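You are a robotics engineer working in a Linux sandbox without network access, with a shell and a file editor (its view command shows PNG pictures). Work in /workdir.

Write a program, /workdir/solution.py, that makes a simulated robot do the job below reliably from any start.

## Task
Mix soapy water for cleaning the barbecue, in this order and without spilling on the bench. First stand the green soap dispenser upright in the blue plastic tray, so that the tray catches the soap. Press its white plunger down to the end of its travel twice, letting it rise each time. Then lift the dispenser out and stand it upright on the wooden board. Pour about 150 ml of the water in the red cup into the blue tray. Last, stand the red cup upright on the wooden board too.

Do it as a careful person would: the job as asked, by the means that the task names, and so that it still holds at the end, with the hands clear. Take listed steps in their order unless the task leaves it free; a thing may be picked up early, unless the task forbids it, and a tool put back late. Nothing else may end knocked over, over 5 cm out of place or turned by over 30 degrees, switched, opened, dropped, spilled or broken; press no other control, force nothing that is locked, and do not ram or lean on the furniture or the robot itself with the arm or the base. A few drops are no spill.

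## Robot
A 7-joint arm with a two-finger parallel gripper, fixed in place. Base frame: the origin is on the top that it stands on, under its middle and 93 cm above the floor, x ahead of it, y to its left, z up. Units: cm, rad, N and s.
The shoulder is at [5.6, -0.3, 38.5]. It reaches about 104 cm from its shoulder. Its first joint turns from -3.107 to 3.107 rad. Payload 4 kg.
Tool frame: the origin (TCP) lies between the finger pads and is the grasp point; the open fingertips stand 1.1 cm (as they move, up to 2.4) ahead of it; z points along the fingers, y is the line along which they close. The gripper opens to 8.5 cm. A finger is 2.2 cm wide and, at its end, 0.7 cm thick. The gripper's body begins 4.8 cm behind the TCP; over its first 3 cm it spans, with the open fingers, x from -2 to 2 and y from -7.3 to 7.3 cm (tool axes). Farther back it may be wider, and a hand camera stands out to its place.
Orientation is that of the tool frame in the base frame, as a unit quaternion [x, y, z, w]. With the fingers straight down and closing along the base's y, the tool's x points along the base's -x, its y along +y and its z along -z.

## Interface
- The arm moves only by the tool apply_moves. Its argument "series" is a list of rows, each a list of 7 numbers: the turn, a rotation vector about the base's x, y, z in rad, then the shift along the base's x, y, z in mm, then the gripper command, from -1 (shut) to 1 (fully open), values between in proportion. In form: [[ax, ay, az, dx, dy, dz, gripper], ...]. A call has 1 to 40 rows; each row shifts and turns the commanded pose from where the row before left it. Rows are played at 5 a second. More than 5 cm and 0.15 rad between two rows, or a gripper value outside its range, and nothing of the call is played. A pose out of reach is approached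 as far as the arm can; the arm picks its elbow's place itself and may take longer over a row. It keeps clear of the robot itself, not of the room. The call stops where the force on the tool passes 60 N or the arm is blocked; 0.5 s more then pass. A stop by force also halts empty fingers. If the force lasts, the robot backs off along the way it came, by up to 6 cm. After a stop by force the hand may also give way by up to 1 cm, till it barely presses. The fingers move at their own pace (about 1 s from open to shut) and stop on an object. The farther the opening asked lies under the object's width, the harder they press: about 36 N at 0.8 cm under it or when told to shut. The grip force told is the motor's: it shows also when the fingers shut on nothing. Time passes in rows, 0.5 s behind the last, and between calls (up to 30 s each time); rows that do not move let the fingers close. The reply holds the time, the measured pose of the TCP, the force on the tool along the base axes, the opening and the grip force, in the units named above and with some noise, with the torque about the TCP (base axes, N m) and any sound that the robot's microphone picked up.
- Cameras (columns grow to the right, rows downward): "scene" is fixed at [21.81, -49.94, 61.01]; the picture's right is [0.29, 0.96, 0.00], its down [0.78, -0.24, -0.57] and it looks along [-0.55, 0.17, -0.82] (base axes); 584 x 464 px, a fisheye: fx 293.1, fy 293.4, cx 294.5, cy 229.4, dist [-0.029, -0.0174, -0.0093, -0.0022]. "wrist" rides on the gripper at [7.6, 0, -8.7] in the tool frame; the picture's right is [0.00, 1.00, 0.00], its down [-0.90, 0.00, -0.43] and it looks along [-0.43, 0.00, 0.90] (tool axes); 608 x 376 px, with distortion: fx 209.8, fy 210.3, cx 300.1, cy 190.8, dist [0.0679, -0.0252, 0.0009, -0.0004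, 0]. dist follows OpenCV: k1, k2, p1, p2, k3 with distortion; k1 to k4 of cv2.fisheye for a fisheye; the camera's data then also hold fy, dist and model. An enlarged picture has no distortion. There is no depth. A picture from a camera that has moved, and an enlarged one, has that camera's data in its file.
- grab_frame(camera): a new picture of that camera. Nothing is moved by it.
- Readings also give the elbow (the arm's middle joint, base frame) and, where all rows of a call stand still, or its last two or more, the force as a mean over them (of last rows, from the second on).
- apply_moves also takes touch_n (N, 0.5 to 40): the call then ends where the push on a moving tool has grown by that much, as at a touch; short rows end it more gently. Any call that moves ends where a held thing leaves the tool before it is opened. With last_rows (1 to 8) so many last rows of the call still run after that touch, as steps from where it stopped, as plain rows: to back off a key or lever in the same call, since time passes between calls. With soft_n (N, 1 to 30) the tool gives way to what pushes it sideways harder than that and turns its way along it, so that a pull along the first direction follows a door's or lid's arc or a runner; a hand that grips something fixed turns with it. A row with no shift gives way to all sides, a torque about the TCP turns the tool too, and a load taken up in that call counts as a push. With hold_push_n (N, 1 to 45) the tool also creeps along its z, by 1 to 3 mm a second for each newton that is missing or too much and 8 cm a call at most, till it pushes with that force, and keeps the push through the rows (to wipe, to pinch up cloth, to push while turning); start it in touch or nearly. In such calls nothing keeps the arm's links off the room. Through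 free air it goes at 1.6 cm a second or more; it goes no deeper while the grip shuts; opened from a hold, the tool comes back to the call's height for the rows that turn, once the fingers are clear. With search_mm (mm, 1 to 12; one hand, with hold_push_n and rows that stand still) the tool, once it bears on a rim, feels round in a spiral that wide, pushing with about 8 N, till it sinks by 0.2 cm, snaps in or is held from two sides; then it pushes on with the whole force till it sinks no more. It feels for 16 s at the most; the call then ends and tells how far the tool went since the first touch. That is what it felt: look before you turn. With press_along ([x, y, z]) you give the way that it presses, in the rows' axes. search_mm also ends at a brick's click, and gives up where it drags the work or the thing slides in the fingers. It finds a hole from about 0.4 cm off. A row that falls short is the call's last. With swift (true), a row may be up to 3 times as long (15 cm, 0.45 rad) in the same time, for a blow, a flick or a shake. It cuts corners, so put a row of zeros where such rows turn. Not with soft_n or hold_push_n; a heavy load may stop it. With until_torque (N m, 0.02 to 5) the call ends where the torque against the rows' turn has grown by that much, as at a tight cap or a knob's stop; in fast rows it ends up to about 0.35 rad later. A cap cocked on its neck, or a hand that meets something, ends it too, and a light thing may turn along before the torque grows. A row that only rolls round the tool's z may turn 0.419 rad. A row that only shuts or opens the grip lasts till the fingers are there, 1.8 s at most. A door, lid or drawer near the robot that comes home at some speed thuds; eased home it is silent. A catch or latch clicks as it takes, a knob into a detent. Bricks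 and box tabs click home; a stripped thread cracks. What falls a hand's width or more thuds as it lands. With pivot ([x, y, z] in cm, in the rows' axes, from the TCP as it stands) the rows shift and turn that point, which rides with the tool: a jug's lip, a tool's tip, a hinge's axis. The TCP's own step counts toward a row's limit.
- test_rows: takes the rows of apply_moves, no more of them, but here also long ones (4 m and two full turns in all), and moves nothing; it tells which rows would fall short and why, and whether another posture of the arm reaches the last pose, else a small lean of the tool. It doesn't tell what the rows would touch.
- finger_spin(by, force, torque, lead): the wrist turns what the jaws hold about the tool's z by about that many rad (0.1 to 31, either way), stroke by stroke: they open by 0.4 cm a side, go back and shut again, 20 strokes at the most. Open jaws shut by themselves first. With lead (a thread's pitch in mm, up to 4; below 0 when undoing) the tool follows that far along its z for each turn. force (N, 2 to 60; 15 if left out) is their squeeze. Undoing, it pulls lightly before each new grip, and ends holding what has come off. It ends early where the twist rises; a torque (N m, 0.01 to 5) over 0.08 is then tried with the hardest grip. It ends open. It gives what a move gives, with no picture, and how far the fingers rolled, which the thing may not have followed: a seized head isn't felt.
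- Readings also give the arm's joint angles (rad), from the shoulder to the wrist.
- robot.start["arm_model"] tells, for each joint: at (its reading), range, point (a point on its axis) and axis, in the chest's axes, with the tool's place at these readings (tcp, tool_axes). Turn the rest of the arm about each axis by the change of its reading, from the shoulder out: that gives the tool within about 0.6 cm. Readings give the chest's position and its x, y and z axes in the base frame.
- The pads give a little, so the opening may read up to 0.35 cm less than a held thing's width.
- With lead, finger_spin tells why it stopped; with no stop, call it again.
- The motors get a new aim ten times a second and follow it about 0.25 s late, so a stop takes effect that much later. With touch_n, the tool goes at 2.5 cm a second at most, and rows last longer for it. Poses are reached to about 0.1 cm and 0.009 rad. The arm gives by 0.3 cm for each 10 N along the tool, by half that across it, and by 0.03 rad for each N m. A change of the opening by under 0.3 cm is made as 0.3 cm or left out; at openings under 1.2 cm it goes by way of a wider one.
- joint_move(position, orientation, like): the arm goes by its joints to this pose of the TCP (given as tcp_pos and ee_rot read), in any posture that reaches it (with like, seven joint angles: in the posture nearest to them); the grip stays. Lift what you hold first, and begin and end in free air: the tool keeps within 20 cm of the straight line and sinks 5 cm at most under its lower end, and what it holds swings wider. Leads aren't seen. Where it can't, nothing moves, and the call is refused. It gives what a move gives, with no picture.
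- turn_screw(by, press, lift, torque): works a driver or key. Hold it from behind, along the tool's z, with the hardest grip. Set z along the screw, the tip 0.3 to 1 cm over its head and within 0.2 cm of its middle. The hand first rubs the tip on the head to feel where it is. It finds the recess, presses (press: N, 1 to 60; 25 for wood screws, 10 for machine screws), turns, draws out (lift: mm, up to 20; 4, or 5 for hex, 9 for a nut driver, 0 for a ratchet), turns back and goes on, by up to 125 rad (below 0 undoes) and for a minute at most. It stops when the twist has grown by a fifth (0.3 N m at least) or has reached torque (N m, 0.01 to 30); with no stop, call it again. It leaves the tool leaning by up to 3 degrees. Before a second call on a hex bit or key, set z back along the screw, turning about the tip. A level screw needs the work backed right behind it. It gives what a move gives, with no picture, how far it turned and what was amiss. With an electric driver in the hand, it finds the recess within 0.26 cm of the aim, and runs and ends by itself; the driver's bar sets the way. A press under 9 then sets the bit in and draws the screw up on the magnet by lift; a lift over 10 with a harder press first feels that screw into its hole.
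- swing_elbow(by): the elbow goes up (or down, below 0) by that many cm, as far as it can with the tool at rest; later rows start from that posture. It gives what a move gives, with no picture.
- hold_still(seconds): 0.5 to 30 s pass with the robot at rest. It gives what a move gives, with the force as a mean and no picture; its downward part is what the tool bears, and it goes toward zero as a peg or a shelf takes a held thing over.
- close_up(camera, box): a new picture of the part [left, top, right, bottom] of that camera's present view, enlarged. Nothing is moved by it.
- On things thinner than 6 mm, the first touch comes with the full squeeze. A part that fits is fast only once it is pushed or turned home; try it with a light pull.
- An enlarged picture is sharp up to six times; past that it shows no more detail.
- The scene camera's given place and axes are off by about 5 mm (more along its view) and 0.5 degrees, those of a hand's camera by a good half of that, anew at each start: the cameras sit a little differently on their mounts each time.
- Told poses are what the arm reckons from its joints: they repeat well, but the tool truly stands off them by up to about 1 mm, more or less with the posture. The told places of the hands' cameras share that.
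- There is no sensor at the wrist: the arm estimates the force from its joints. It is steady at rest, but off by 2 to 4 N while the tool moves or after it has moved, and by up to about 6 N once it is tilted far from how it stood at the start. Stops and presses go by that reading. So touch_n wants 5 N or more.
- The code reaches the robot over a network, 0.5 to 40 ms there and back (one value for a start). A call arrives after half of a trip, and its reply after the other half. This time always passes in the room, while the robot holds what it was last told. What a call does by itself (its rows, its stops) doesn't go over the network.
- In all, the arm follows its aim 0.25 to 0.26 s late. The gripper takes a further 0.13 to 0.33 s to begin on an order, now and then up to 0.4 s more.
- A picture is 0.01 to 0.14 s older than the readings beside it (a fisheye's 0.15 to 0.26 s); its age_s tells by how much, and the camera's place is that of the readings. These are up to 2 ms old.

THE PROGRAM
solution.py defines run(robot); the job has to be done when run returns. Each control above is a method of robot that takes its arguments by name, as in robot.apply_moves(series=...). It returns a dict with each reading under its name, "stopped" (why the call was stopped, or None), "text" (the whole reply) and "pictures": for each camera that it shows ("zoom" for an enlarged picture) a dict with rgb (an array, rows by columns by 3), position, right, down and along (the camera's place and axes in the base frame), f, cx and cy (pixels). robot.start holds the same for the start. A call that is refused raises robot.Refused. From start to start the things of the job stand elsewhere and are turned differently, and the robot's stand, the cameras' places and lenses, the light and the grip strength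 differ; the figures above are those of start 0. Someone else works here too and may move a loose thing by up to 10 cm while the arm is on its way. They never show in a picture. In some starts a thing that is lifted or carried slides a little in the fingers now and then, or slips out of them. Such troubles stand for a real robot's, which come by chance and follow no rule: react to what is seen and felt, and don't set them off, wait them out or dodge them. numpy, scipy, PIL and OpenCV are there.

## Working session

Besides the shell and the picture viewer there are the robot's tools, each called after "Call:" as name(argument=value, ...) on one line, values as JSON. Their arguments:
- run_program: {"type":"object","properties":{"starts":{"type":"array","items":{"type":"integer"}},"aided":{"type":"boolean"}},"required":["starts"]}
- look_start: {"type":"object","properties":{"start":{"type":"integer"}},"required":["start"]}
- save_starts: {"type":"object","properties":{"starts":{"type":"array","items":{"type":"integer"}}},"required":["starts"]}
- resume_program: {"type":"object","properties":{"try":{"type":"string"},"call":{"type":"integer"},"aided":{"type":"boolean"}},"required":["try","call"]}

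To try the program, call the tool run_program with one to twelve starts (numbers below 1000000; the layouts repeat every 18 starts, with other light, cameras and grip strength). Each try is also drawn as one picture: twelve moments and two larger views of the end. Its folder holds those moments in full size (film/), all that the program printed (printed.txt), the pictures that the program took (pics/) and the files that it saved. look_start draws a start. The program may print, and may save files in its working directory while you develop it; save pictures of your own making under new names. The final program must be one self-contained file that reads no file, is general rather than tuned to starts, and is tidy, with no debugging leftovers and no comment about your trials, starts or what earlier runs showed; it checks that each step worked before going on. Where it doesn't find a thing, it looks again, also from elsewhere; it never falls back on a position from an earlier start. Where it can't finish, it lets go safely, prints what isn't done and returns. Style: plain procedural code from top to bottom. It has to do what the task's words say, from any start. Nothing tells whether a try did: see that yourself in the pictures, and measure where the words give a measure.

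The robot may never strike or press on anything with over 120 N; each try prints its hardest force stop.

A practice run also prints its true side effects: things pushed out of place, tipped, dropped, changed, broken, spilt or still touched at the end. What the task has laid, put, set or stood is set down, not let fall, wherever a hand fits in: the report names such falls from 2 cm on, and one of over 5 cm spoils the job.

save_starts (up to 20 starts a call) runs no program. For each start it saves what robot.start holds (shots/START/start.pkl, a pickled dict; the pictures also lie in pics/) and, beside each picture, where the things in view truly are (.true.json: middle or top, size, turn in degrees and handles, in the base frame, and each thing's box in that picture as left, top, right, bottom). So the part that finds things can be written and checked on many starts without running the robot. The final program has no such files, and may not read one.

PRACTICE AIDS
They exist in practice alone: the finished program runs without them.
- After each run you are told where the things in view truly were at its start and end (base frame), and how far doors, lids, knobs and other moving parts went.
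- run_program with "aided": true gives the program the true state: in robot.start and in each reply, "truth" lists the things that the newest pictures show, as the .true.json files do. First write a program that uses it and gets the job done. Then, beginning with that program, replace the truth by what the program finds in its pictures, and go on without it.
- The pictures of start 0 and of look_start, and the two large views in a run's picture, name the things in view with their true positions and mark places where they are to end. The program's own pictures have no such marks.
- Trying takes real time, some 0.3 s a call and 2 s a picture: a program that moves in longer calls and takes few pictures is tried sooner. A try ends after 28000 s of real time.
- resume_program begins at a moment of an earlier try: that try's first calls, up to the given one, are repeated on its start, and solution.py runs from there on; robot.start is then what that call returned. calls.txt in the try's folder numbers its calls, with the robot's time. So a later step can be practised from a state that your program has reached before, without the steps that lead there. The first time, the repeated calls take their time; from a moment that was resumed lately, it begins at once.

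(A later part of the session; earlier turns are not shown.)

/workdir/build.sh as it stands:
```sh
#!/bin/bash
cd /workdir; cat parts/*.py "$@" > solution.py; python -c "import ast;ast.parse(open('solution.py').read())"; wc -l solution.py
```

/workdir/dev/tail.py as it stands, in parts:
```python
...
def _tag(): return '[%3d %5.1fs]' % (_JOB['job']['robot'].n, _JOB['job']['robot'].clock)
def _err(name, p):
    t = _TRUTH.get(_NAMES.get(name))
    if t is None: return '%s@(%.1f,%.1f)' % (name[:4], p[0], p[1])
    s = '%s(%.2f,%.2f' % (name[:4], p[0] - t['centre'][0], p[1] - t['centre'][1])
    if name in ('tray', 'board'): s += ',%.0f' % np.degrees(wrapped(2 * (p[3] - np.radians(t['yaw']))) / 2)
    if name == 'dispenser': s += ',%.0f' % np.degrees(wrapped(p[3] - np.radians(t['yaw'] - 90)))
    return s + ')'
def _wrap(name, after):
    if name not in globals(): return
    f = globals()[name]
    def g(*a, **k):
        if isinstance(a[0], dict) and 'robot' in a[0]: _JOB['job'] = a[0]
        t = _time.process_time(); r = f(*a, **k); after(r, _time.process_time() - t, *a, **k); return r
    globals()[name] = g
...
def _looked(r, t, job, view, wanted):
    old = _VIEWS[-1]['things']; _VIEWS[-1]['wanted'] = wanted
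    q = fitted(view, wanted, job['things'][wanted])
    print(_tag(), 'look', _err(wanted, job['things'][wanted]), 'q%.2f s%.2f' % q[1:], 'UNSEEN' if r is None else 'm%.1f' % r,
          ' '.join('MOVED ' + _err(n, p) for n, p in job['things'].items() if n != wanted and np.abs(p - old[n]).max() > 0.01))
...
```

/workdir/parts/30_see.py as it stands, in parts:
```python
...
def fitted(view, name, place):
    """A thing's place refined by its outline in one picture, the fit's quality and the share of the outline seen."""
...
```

```bash
cd /workdir && cat parts/50_task.py parts/60_pour.py parts/90_run.py dev/tail.py
```

```text
# ---------------------------------------------------------------- ways to take and to set down

def grip_track(name, foot, heading, dip, support):
    """Poses from the stand-off in to the grip on a standing thing, and from there straight up."""
    tool = facing(heading, dip)[..., None, :, :]
    grip = foot + GRIP_HEIGHT[name] * UP - GRIP_SHORT * level(heading)
    back, up = np.array([[1, 0.6, 0.3, 0, 0], [0, 0, 0, 0, 1]])[..., None]
    return grip[..., None, :] - STAND_OFF * back * tool[..., 2] + SUPPORTS[support][1] * up * UP, tool


def spout_cost(turn, dip):
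    """Cost of how near the hand comes to the plunger and the spout, turned that far from the hand's heading."""
    tcp, tool = grip_track("dispenser", np.zeros(3), -turn, dip, "bench")
    hand = tcp[:, 3, None] + HAND[:, :3] @ tool[:, 0].swapaxes(-1, -2)
    top = np.array(LOADS["dispenser"])[6:]
    gap = (np.linalg.norm(hand[:, :, None] - top[:, :3], axis=-1) - HAND[:, 3:] - top[:, 3]).min((1, 2))
    return 1.5 * ramp(gap, 2.5, 0) ** 2 + BLOCKED * (gap < 0)


def taking_ways(job, name):
    place = job["things"][name]
    dip, heading = combinations(GRIP_DIPS[name], HEADINGS)
    turn = place[3] - heading
    extra = spout_cost(turn, dip) if name == "dispenser" else 0 * dip
    tcp, tool = grip_track(name, place[:3], heading, dip, support_at(job, place))
    return stances(job, tcp, tool, extra, name, dip=dip, turn=turn, heading=heading)


def tray_ways(job, name, dips, turns):
    """Ways to stand the dispenser in the tray, its spout over the tray's longer part, for each grip."""
    tray = job["things"]["tray"]
    dip, turn, axis, askew = combinations(np.unique(dips), np.unique(turns), tray[3] + np.array([0, np.pi]),
                                          np.radians([-40, -28, -14, 0, 14, 28, 40]))
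    foot = tray[:3] - 3.2 * level(axis) - 1.2 * np.sin(askew)[:, None] * level(axis + np.pi / 2)
    tcp, tool = grip_track(name, foot + SUPPORTS["tray"][0] * UP, axis + askew - turn, dip, "tray")
    return stances(job, tcp[:, ::-1], tool, 4 * askew ** 2, name, dip=dip, turn=turn)


def board_ways(job, name, dips, turns=None):
    """Ways to stand a thing well within the board, where it lies on the bench, and apart from the other thing."""
    things = job["things"]
    dip, x, y, heading = combinations(np.unique(dips), [-11.0, -5.5, 0.0, 5.5, 11.0], [-5.5, 0.0, 5.5],
                                      HEADINGS[::1 if np.size(dips) == 1 else 2])
    foot = things["board"][:3] + np.column_stack([x, y, 0 * x + SUPPORTS["board"][0]]) @ spin(UP, things["board"][3]).T
    edge = outside(*local(things["bench"], foot)[:, :2].T, *SHAPES["bench"][0][1:])
    extra = 0.3 * (x / 11) ** 2 + 0.4 * (y / 5.5) ** 2 + 2 * ramp(edge, -9, -3) + BLOCKED * (edge > -3)
    if name == "cup" and "dispenser" in things:
        room = outside(*(local(things["dispenser"], foot)[:, :2] - [2, 0]).T, 6, 4, 4)
        extra = extra + ramp(room, 12, 6) + BLOCKED * (room < 6)
    elif name == "dispenser" and job["held"]:
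        extra = extra + hindrance(job, foot, heading + job["held"]["turn"])
    tcp, tool = grip_track(name, foot, heading, dip, "board")
    return stances(job, tcp[:, ::-1], tool, extra, name, dip=dip)


def hindrance(job, foot, turn):
    """The cost of standing the cup on the board later, with the dispenser at each of these places."""
    cup = sorted_ways(board_ways(dict(job, held=None), "cup", GRIP_DIPS["cup"][:2]), 1500)
    cost = 0.0
    for point in (foot, foot + 0.7 * SPOUT_LENGTH * level(turn)):
        for back in (0, 8, 16, 24):
            room = cdist(point[:, :2], (cup["tcp"][:, 1] - back * cup["tool"][:, 1, :, 2])[:, :2])
            cost = np.maximum(cost, ramp(room, 18, 13) + 10 * ramp(room, 13, 8))
    return (cup["cost"] + cost).min(1, initial=BLOCKED / 2)


# ---------------------------------------------------------------- taking and setting down

def let_go(job, distance=STAND_OFF):
    """Open the fingers, note where the held thing is left and draw back from it."""
    held, job["held"] = job["held"], None
    if held:
        heading = np.arctan2(job["tool"][1, 2], job["tool"][0, 2])
        place = np.append(job["tcp"] + job["tool"] @ held["foot"], heading + held["turn"])
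        place[2] = SUPPORTS[support_at(job, place)][0]
        job["things"][held["name"]] = place
    set_grip(job, OPEN)
    glide(job, job["tcp"] - distance * job["tool"][:, 2], job["tool"], 1.5)


def close_in(job, name, way):
    """From the stand-off, look at a thing, close in on it and grip it.  Returns whether it is in the fingers."""
    for step in (1, 3):
        moved = settled_look(job, name)
        if moved is None or moved > 1.8:
            return False
        tcp, tool = grip_track(name, job["things"][name][:3], way["heading"], way["dip"], "bench")
        if glide(job, tcp[step], tool[0], 0.5, touch_n=6):
            return False
    set_grip(job, 2 * (GRIP_WIDTH[name] - 1.5) / 8.5 - 1)
    return abs(job["width"] - GRIP_WIDTH[name]) < 0.6


def take(job, name, next_ways):
    """Pick a thing up, with a grip that suits the ways that come next.  Returns whether it is held."""
    if not inspect(job, name):
        raise RuntimeError(f"did not see the {name} standing")
    ways = taking_ways(job, name)
    way = travel(job, chained(ways, next_ways(job, name, ways["dip"], ways["turn"])))
    if way is None:
        raise RuntimeError(f"found no way to the {name}")
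    if not close_in(job, name, way):
        let_go(job, (job["tcp"] - way["tcp"][0]) @ job["tool"][:, 2])
        return False
    place, balls = job["things"].pop(name), np.array(LOADS[name])
    foot = (place[:3] - job["tcp"]) @ job["tool"]
    balls[:, :3] = foot + balls[:, :3] @ spin(UP, place[3]).T @ job["tool"]
    job["held"] = {"name": name, "dip": way["dip"], "turn": way["turn"], "up": UP @ job["tool"], "foot": foot,
                   "balls": balls}
    if name == "cup":
        look_into_cup(job)
    # At the end of its reach the arm has to draw a thing nearer before it can lift it.
    nearer = 3 * max(shoulder_torque(job["arm"], job["q"], name) - MOST_TORQUE, 0)
    clear = job["tcp"] + SUPPORTS[support_at(job, place)][1] * UP - nearer * level(way["heading"])
    if nearer:
        glide(job, job["tcp"] + UP - nearer * level(way["heading"]), way["tool"][0], 0.6)
    if not slipped_out(job):
        glide(job, clear, way["tool"][0], 1.0)
    if slipped_out(job) or job["tcp"][2] < clear[2] - 1.5:
        let_go(job)
    return job["held"] is not None


def lower(job, tcp, tool):
    """Lower the held thing till it stands, with the tool at about the given place.  Returns whether it does."""
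    if glide(job, tcp + 3.0 * UP, tool, 0.5, touch_n=8) and job["tcp"][2] > tcp[2] + 3.2:
        return False
    for _ in range(5):
        before = job["tcp"][2]
        if not glide(job, tcp - 1.0 * UP, tool, 0.25, touch_n=6) or slipped_out(job):
            return False
        if job["tcp"][2] < tcp[2] + 0.3 or before - job["tcp"][2] < 0.3:
            return True
    return False


def carry(job, support, next_ways):
    """Carry the held thing to the start of a way at a support, which is looked at just before.

    Returns that way, or None if the thing has slipped out of the fingers.
    """
    held = job["held"]
    for _ in range(4):
        seen = glimpse(job, support, next_ways(job, held["name"], held["dip"], held["turn"]))
        way = travel(job, next_ways(job, held["name"], held["dip"], held["turn"])) if seen else None
        if slipped_out(job):
            let_go(job, 8.0)
            return None
        if way is None:
            break
        if not moved_meanwhile(job, support):
            return way
    raise RuntimeError(f"could not bring the {held['name']} to the {support}")


def stands_on(job, name, support):
    """Whether a thing is seen upright and well within its support; in the tray, with its spout over it too."""
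    if (settled_look(job, name) is None and not inspect(job, name)) or not inspect(job, support):
        raise RuntimeError(f"did not see the {name} standing on the {support}")
    place, under = job["things"][name], job["things"][support]
    margins = [(place[:3], 3.0)] + [(place[:3] + SPOUT_LENGTH * level(place[3]), 0.7)] * (support == "tray")
    return all(outside(*local(under, point)[:2], *SHAPES[support][0][1:]) < -margin for point, margin in margins)


def stand(job, name, support):
    """See to it that a thing stands on the board or in the tray."""
    next_ways = tray_ways if support == "tray" else board_ways
    for _ in range(8):
        way = carry(job, support, next_ways) if job["held"] or take(job, name, next_ways) else None
        if way is None:
            continue
        if lower(job, way["tcp"][1], way["tool"][1]) or slipped_out(job):
            let_go(job)
            if stands_on(job, name, support):
                return
        else:
            glide(job, way["tcp"][0], way["tool"][0], 1.0)
    raise RuntimeError(f"could not stand the {name} on the {support}")


# ---------------------------------------------------------------- pumping

def press_track(job, heading, dip, heights):
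    """Poses that hold the lower edge of the shut fingertips at heights over the middle of the plunger."""
    tool = facing(heading, dip)[..., None, :, :]
    top = job["things"]["dispenser"][:3] + PLUNGER_TOP * UP
    return top + np.outer(heights, UP) - tool @ FINGERTIP, tool


def stroke(job, way):
    """Press the plunger till it sinks no more, then let it rise.  Returns whether it went its whole travel."""
    (above, top, pressed), (tool,) = press_track(job, way["heading"], way["dip"], [3.0, 0.0, -PLUNGER_TRAVEL])
    glide(job, above, tool, 1.0)
    wait(job, 0.5)
    rest, at_end = job["force"][2], False
    if not glide(job, pressed, tool, 0.3):
        for _ in range(14):
            before = job["tcp"][2]
            noted(job, job["robot"].apply_moves(series=[[0, 0, 0, 0, 0, dz, job["grip"]] for dz in (-2, 0, 0)]))
            push, depth = job["force"][2] - rest, top[2] - job["tcp"][2]
            at_end = push > 16 and before - job["tcp"][2] < 0.06 and abs(depth - PLUNGER_TRAVEL) < 0.6
            if at_end or push > 30 or depth > PLUNGER_TRAVEL + 0.8:
                break
    glide(job, above, tool, 0.5)
    wait(job, 2.0)
    return at_end


def pump(job):
    """Press the plunger down to the end of its travel twice."""
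    strokes = 0
    for _ in range(4):
        heading, dip = combinations(HEADINGS, np.radians([55.0, 70.0, 85.0]))
        tcp, tool = press_track(job, heading, dip, [12.0, 6.0, 0.0, -2.0])
        way = travel(job, stances(job, tcp, tool, ramp(dip, 1.5, 0.9), "dispenser", heading=heading, dip=dip))
        if way is None:
            break
        moved = settled_look(job, "dispenser")
        if moved is None or moved > 1.8:
            if not inspect(job, "dispenser") or not stands_on(job, "dispenser", "tray"):
                stand(job, "dispenser", "tray")
            continue
        set_grip(job, SHUT)
        while strokes < 2 and stroke(job, way):
            strokes += 1
        glide(job, way["tcp"][0], way["tool"][0])
        set_grip(job, OPEN)
        if strokes == 2:
            return
    raise RuntimeError(f"pressed the plunger {strokes} of 2 times")


# ---------------------------------------------------------------- pouring

def look_into_cup(job):
    view = picture(job)
    u, v, _ = project(view, job["tcp"] + job["tool"] @ (job["held"]["foot"] + 9 * job["held"]["up"]))
    box = [max(int(u) - 130, 0), max(int(v) - 110, 0), int(u) + 130, min(int(v) + 110, view["rgb"].shape[0])]
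    return as_view(job, job["robot"].close_up(camera="wrist", box=box)["pictures"]["zoom"], True)


def pour_track(job, heading, side, dip, rim, tilts):
    """Poses that tip the cup about its lip, low over the middle of the tray.

    It tips toward `side` of the hand's heading; `rim` is the middle of its mouth in the tool frame.
    """
    upright, way = facing(-side, dip), heading + side
    tool = spin(UP, way)[..., None, :, :] @ spin([0, 1, 0], tilts) @ upright[..., None, :, :]
    lip = rim + CUP_MOUTH * upright[..., 0, :]
    over = job["things"]["tray"][:3] - 1.5 * level(way)[..., None, :] + np.outer(8 + CUP_HEIGHT * np.cos(tilts), UP)
    return over - (tool @ lip[..., None, :, None])[..., 0], tool


def pouring_ways(job, name, dips, turns=None):
    """Ways to pour into the tray and to go on to the board, for each dip of the grip."""
    dip, heading, side = combinations(np.unique(dips), HEADINGS, np.radians([-90, -45, 0, 45, 90]))
    rim = np.array([GRIP_SHORT, 0, CUP_HEIGHT - GRIP_HEIGHT[name]]) @ facing(0.0, dip)
    tcp, tool = pour_track(job, heading, side, dip, rim, np.linspace(0, 1.4, 8))
    crosswise = np.abs(np.sin(heading + side - job["things"]["tray"][3]))
    ways = stances(job, tcp, tool, 0.4 * crosswise, name, dip=dip, heading=heading, side=side)
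    return chained(ways, board_ways(job, name, dips))


def pour(job):
    for _ in range(8):
        way = carry(job, "tray", pouring_ways) if job["held"] or take(job, "cup", pouring_ways) else None
        if way is None:
            continue
        held = job["held"]
        look_into_cup(job)
        rim = held["foot"] + CUP_HEIGHT * held["up"]
        tcp, tool = pour_track(job, way["heading"], way["side"], held["dip"], rim, np.linspace(0, np.radians(65), 30))
        play(job, tcp, tool)
        wait(job, 3.0)
        play(job, tcp[::-2], tool[::-2])
        glide(job, tcp[0], tool[0])
        wait(job, 1.0)
        look_into_cup(job)
        return


# ---------------------------------------------------------------- the job

def run(robot):
    job = {"robot": robot, "arm": arm_model(robot.start), "things": {}, "held": None, "grip": OPEN,
           "camera_shift": np.zeros(3), "dice": np.random.default_rng(0)}
    noted(job, robot.start)
    pictures = robot.start["pictures"]
    survey(job, [as_view(job, pictures["scene"], False), as_view(job, pictures["wrist"], True)])
    stand(job, "dispenser", "tray")
    pump(job)
    stand(job, "dispenser", "board")
    pour(job)
    stand(job, "cup", "board")


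# ======== development logging ========
import pickle as _pickle, time as _time, traceback as _tb
np.set_printoptions(linewidth=200, suppress=True, precision=2)
_LOG = []; _VIEWS = []; _TRUTH = {}; _JOB = {}
_NAMES = {'board': 'wooden board', 'tray': 'blue plastic tray', 'dispenser': 'dish soap dispenser', 'cup': 'plastic cup', 'bottle': 'washing-up liquid'}
class _Proxy:
    def __init__(s, r):
        s._r = r; s.start = r.start; s.Refused = r.Refused; s.n = 0; s.clock = 0
        for t in r.start.get('truth', []): _TRUTH[t['name']] = t
    def __getattr__(s, name):
        f = getattr(s._r, name)
        def call(**k):
            s.n += 1
            try: r = f(**k)
            except s._r.Refused as e:
                print('  REFUSED', s.n, name, str(e)[:300]); raise
            for t in r.get('truth', []) or []: _TRUTH[t['name']] = t
            s.clock = r.get('clock', s.clock)
            _LOG.append((s.n, name, k, {a: b for a, b in r.items() if a != 'pictures'}))
            if r.get('stopped') and 'as much as was asked' not in r['text']: print('  STOPPED', s.n, name, r['stopped'], r['text'][:300].replace('\n', ' | '))
            if name == 'joint_move':
                d = np.abs(np.array(r['joint angles']) - k['like']).max()
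                if d > 0.25: print('  off plan', s.n, np.array(k['like']), r['joint angles'])
            return r
        return call
def _tag(): return '[%3d %5.1fs]' % (_JOB['job']['robot'].n, _JOB['job']['robot'].clock)
def _err(name, p):
    t = _TRUTH.get(_NAMES.get(name))
    if t is None: return '%s@(%.1f,%.1f)' % (name[:4], p[0], p[1])
    s = '%s(%.2f,%.2f' % (name[:4], p[0] - t['centre'][0], p[1] - t['centre'][1])
    if name in ('tray', 'board'): s += ',%.0f' % np.degrees(wrapped(2 * (p[3] - np.radians(t['yaw']))) / 2)
    if name == 'dispenser': s += ',%.0f' % np.degrees(wrapped(p[3] - np.radians(t['yaw'] - 90)))
    return s + ')'
def _wrap(name, after):
    if name not in globals(): return
    f = globals()[name]
    def g(*a, **k):
        if isinstance(a[0], dict) and 'robot' in a[0]: _JOB['job'] = a[0]
        t = _time.process_time(); r = f(*a, **k); after(r, _time.process_time() - t, *a, **k); return r
    globals()[name] = g
def _keep(r, t, job, *a, **k):
    _VIEWS.append({'view': {a: b for a, b in r.items() if a != 'maps'}, 'truth': dict(_TRUTH), 'n': job['robot'].n, 'q': job['q'], 'width': job['width'],
                   'things': {a: b.copy() for a, b in job['things'].items()}, 'held': _pickle.loads(_pickle.dumps(job['held'])), 'shift': job['camera_shift']})
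_wrap('as_view', _keep)
_wrap('find_things', lambda r, t, job, *a: print(_tag(), 'find', ' '.join(_err(n, p) for n, p in job['things'].items()), '%.1fs' % t))
def _looked(r, t, job, view, wanted):
    old = _VIEWS[-1]['things']; _VIEWS[-1]['wanted'] = wanted
    q = fitted(view, wanted, job['things'][wanted])
    print(_tag(), 'look', _err(wanted, job['things'][wanted]), 'q%.2f s%.2f' % q[1:], 'UNSEEN' if r is None else 'm%.1f' % r,
          ' '.join('MOVED ' + _err(n, p) for n, p in job['things'].items() if n != wanted and np.abs(p - old[n]).max() > 0.01))
_wrap('update_things', _looked)
for _n in ('take', 'set_down', 'lower', 'stands_on', 'stroke', 'close_in', 'pour', 'pump', 'travel'):
    _wrap(_n, lambda r, t, job, *a, _n=_n, **k: print(_tag(), _n, [x for x in a if isinstance(x, str)], '->', r, 'tcp', job['tcp'], 'w', job['width'], 'q', job['q'], '%.1fs' % t))
_wrap('route', lambda r, t, job, goal: r[1] > 0.8 and print(_tag(), 'route', goal, 'cost %.2f %.1fs' % (r[1], t)))
_wrap('stances', lambda r, t, *a, **k: t > 0.5 and print(_tag(), 'stances n=%d best %.2f %.1fs' % (len(r[0]), r[0].min(initial=50), t)))
_wrap('spout_turn', lambda r, t, *a: print('      spout %.0f clarity %.2f' % (np.degrees(r[0]), r[1])))
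#EXTRA
_run = run
def run(robot):
    try: _run(_Proxy(robot))
    except Exception: print(_tb.format_exc())
    _pickle.dump({'log': _LOG, 'views': _VIEWS, 'arm_model': robot.start['arm_model'], 'chest position': robot.start['chest position']}, open('log.pkl', 'wb'))
```

```bash
cd /workdir && python - <<'E'
s=open('dev/tail.py').read()
old=s[s.index("def _looked"):s.index("#EXTRA")]
new='''def _looked(r, t, job, view, wanted):
    old = _VIEWS[-1]['things']; _VIEWS[-1]['wanted'] = wanted
    moved = ' '.join('MOVED ' + _err(n, p) for n, p in job['things'].items() if n != wanted and n in old and np.abs(p - old[n]).max() > 0.01)
    if wanted is None:
        if moved: print(_tag(), 'scene look', moved)
        return
    q = fitted(view, wanted, job['things'][wanted])
    print(_tag(), 'look', _err(wanted, job['things'][wanted]), 'q%.2f s%.2f' % q[1:], 'UNSEEN' if r is None else 'm%.1f' % r, moved)
_wrap('update_things', _looked)
def _short(r):
    if isinstance(r, dict): return {k: round(float(v), 2) for k, v in r.items() if np.ndim(v) == 0 and not isinstance(v, (str, dict))}
    return r
for _n in ('take', 'carry', 'glimpse', 'lower', 'stands_on', 'stroke', 'close_in', 'pour', 'pump', 'travel', 'stand', 'let_go'):
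    _wrap(_n, lambda r, t, job, *a, _n=_n, **k: print(_tag(), _n, [x for x in a if isinstance(x, str)], '->', _short(r), 'tcp', job['tcp'], 'w', job['width'], 'q', job['q'], '%.1fs' % t))
_wrap('route', lambda r, t, job, goal: r[1] > 0.8 and print(_tag(), 'route', goal, 'cost %.2f %.1fs' % (r[1], t)))
_wrap('stances', lambda r, t, *a, **k: (t > 1.5 or r['cost'].min(initial=50) > 5) and print(_tag(), 'stances n=%d best %.2f %.1fs' % (len(r['cost']), r['cost'].min(initial=50), t)))
_wrap('spout_turn', lambda r, t, *a: print('      spout %.0f clarity %.2f' % (np.degrees(r[0]), r[1])))
'''
s=s.replace(old,new)
open('dev/tail.py','w').write(s)
E
./build.sh dev/tail.py; cat dev/lib.py dev/inhand.py
```

```text
1169 solution.py
import sys,time,pickle,glob,numpy as np
exec(''.join(open(f).read() for f in sorted(glob.glob('/workdir/parts/*.py'))))
np.set_printoptions(linewidth=200,suppress=True,precision=2)
NAMES={'board':'wooden board','tray':'blue plastic tray','dispenser':'dish soap dispenser','cup':'plastic cup','bottle':'washing-up liquid'}
def load(run):
    L=pickle.load(open('/workdir/runs/%s/log.pkl'%run,'rb'))
    for v in L['views']: v['view']['maps']={}
    return L
def true_place(v,name):
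    t=v['truth'].get(NAMES[name])
    if t is None: return None
    return np.array([*t['centre'][:2],t['foot_top_z'][0],np.radians(t['yaw']-(90 if name=='dispenser' else 0))])
def draw(view,sets,centre,half=90,k=3,name=None):
    u,v,_=project(view,centre); x0=int(np.clip(u-half,0,view['rgb'].shape[1]-2*half)); y0=int(np.clip(v-half,0,view['rgb'].shape[0]-2*half))
    src=view['rgb'][...,::-1] if name is None else np.repeat((255*np.clip(likeness(view,name),0,1)).astype('u1')[...,None],3,2)
    im=cv2.resize(np.ascontiguousarray(src[y0:y0+2*half,x0:x0+2*half]),None,fx=k,fy=k,interpolation=cv2.INTER_CUBIC)
    for P,c in sets:
        u,v,_=project(view,P)
        for a,b in zip(u,v): cv2.circle(im,(int((a-x0+.5)*k),int((b-y0+.5)*k)),1,c,-1)
    return im
def sheet(ims,cols,out='/tmp/m.png'):
    h=max(i.shape[0] for i in ims); w=max(i.shape[1] for i in ims)
    M=np.zeros(((len(ims)+cols-1)//cols*h,cols*w,3),np.uint8)
    for k,i in enumerate(ims): M[k//cols*h:k//cols*h+i.shape[0],k%cols*w:k%cols*w+i.shape[1]]=i
    cv2.imwrite(out,M)
def label(im,t): cv2.putText(im,t,(4,16),0,.5,(255,0,255),1); return im
from lib import *
for run in sys.argv[1:]:
    L=load(run); print(run)
    for n,name,k,r in L['log']:
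        if 'tcp_pos' not in r or not 5<r['width']<8.2: continue
        R=Rotation.from_quat(r['ee_rot']).as_matrix(); p=np.array(r['tcp_pos']); h=np.arctan2(R[1,2],R[0,2]); o=''
        for t in r.get('truth',[]):
            if t['name'] in ('dish soap dispenser','plastic cup') and np.linalg.norm(t['centre'][:2]-p[:2])<9:
                o+='%s rel %s tilt %s'%(t['name'][-3:],(t['centre']-p)@spin(UP,h),t['tilt'])
        print(n,name,'%.1f'%r['clock'],'z %.1f dip %.0f roll %.1f'%(p[2],np.degrees(-np.arcsin(R[2,2])),np.degrees(np.arcsin(R[2,1]))),'w',r['width'],'F',r['grip_force'],r['wrist_force'],o,(r['stopped'] or '')[:50])
```

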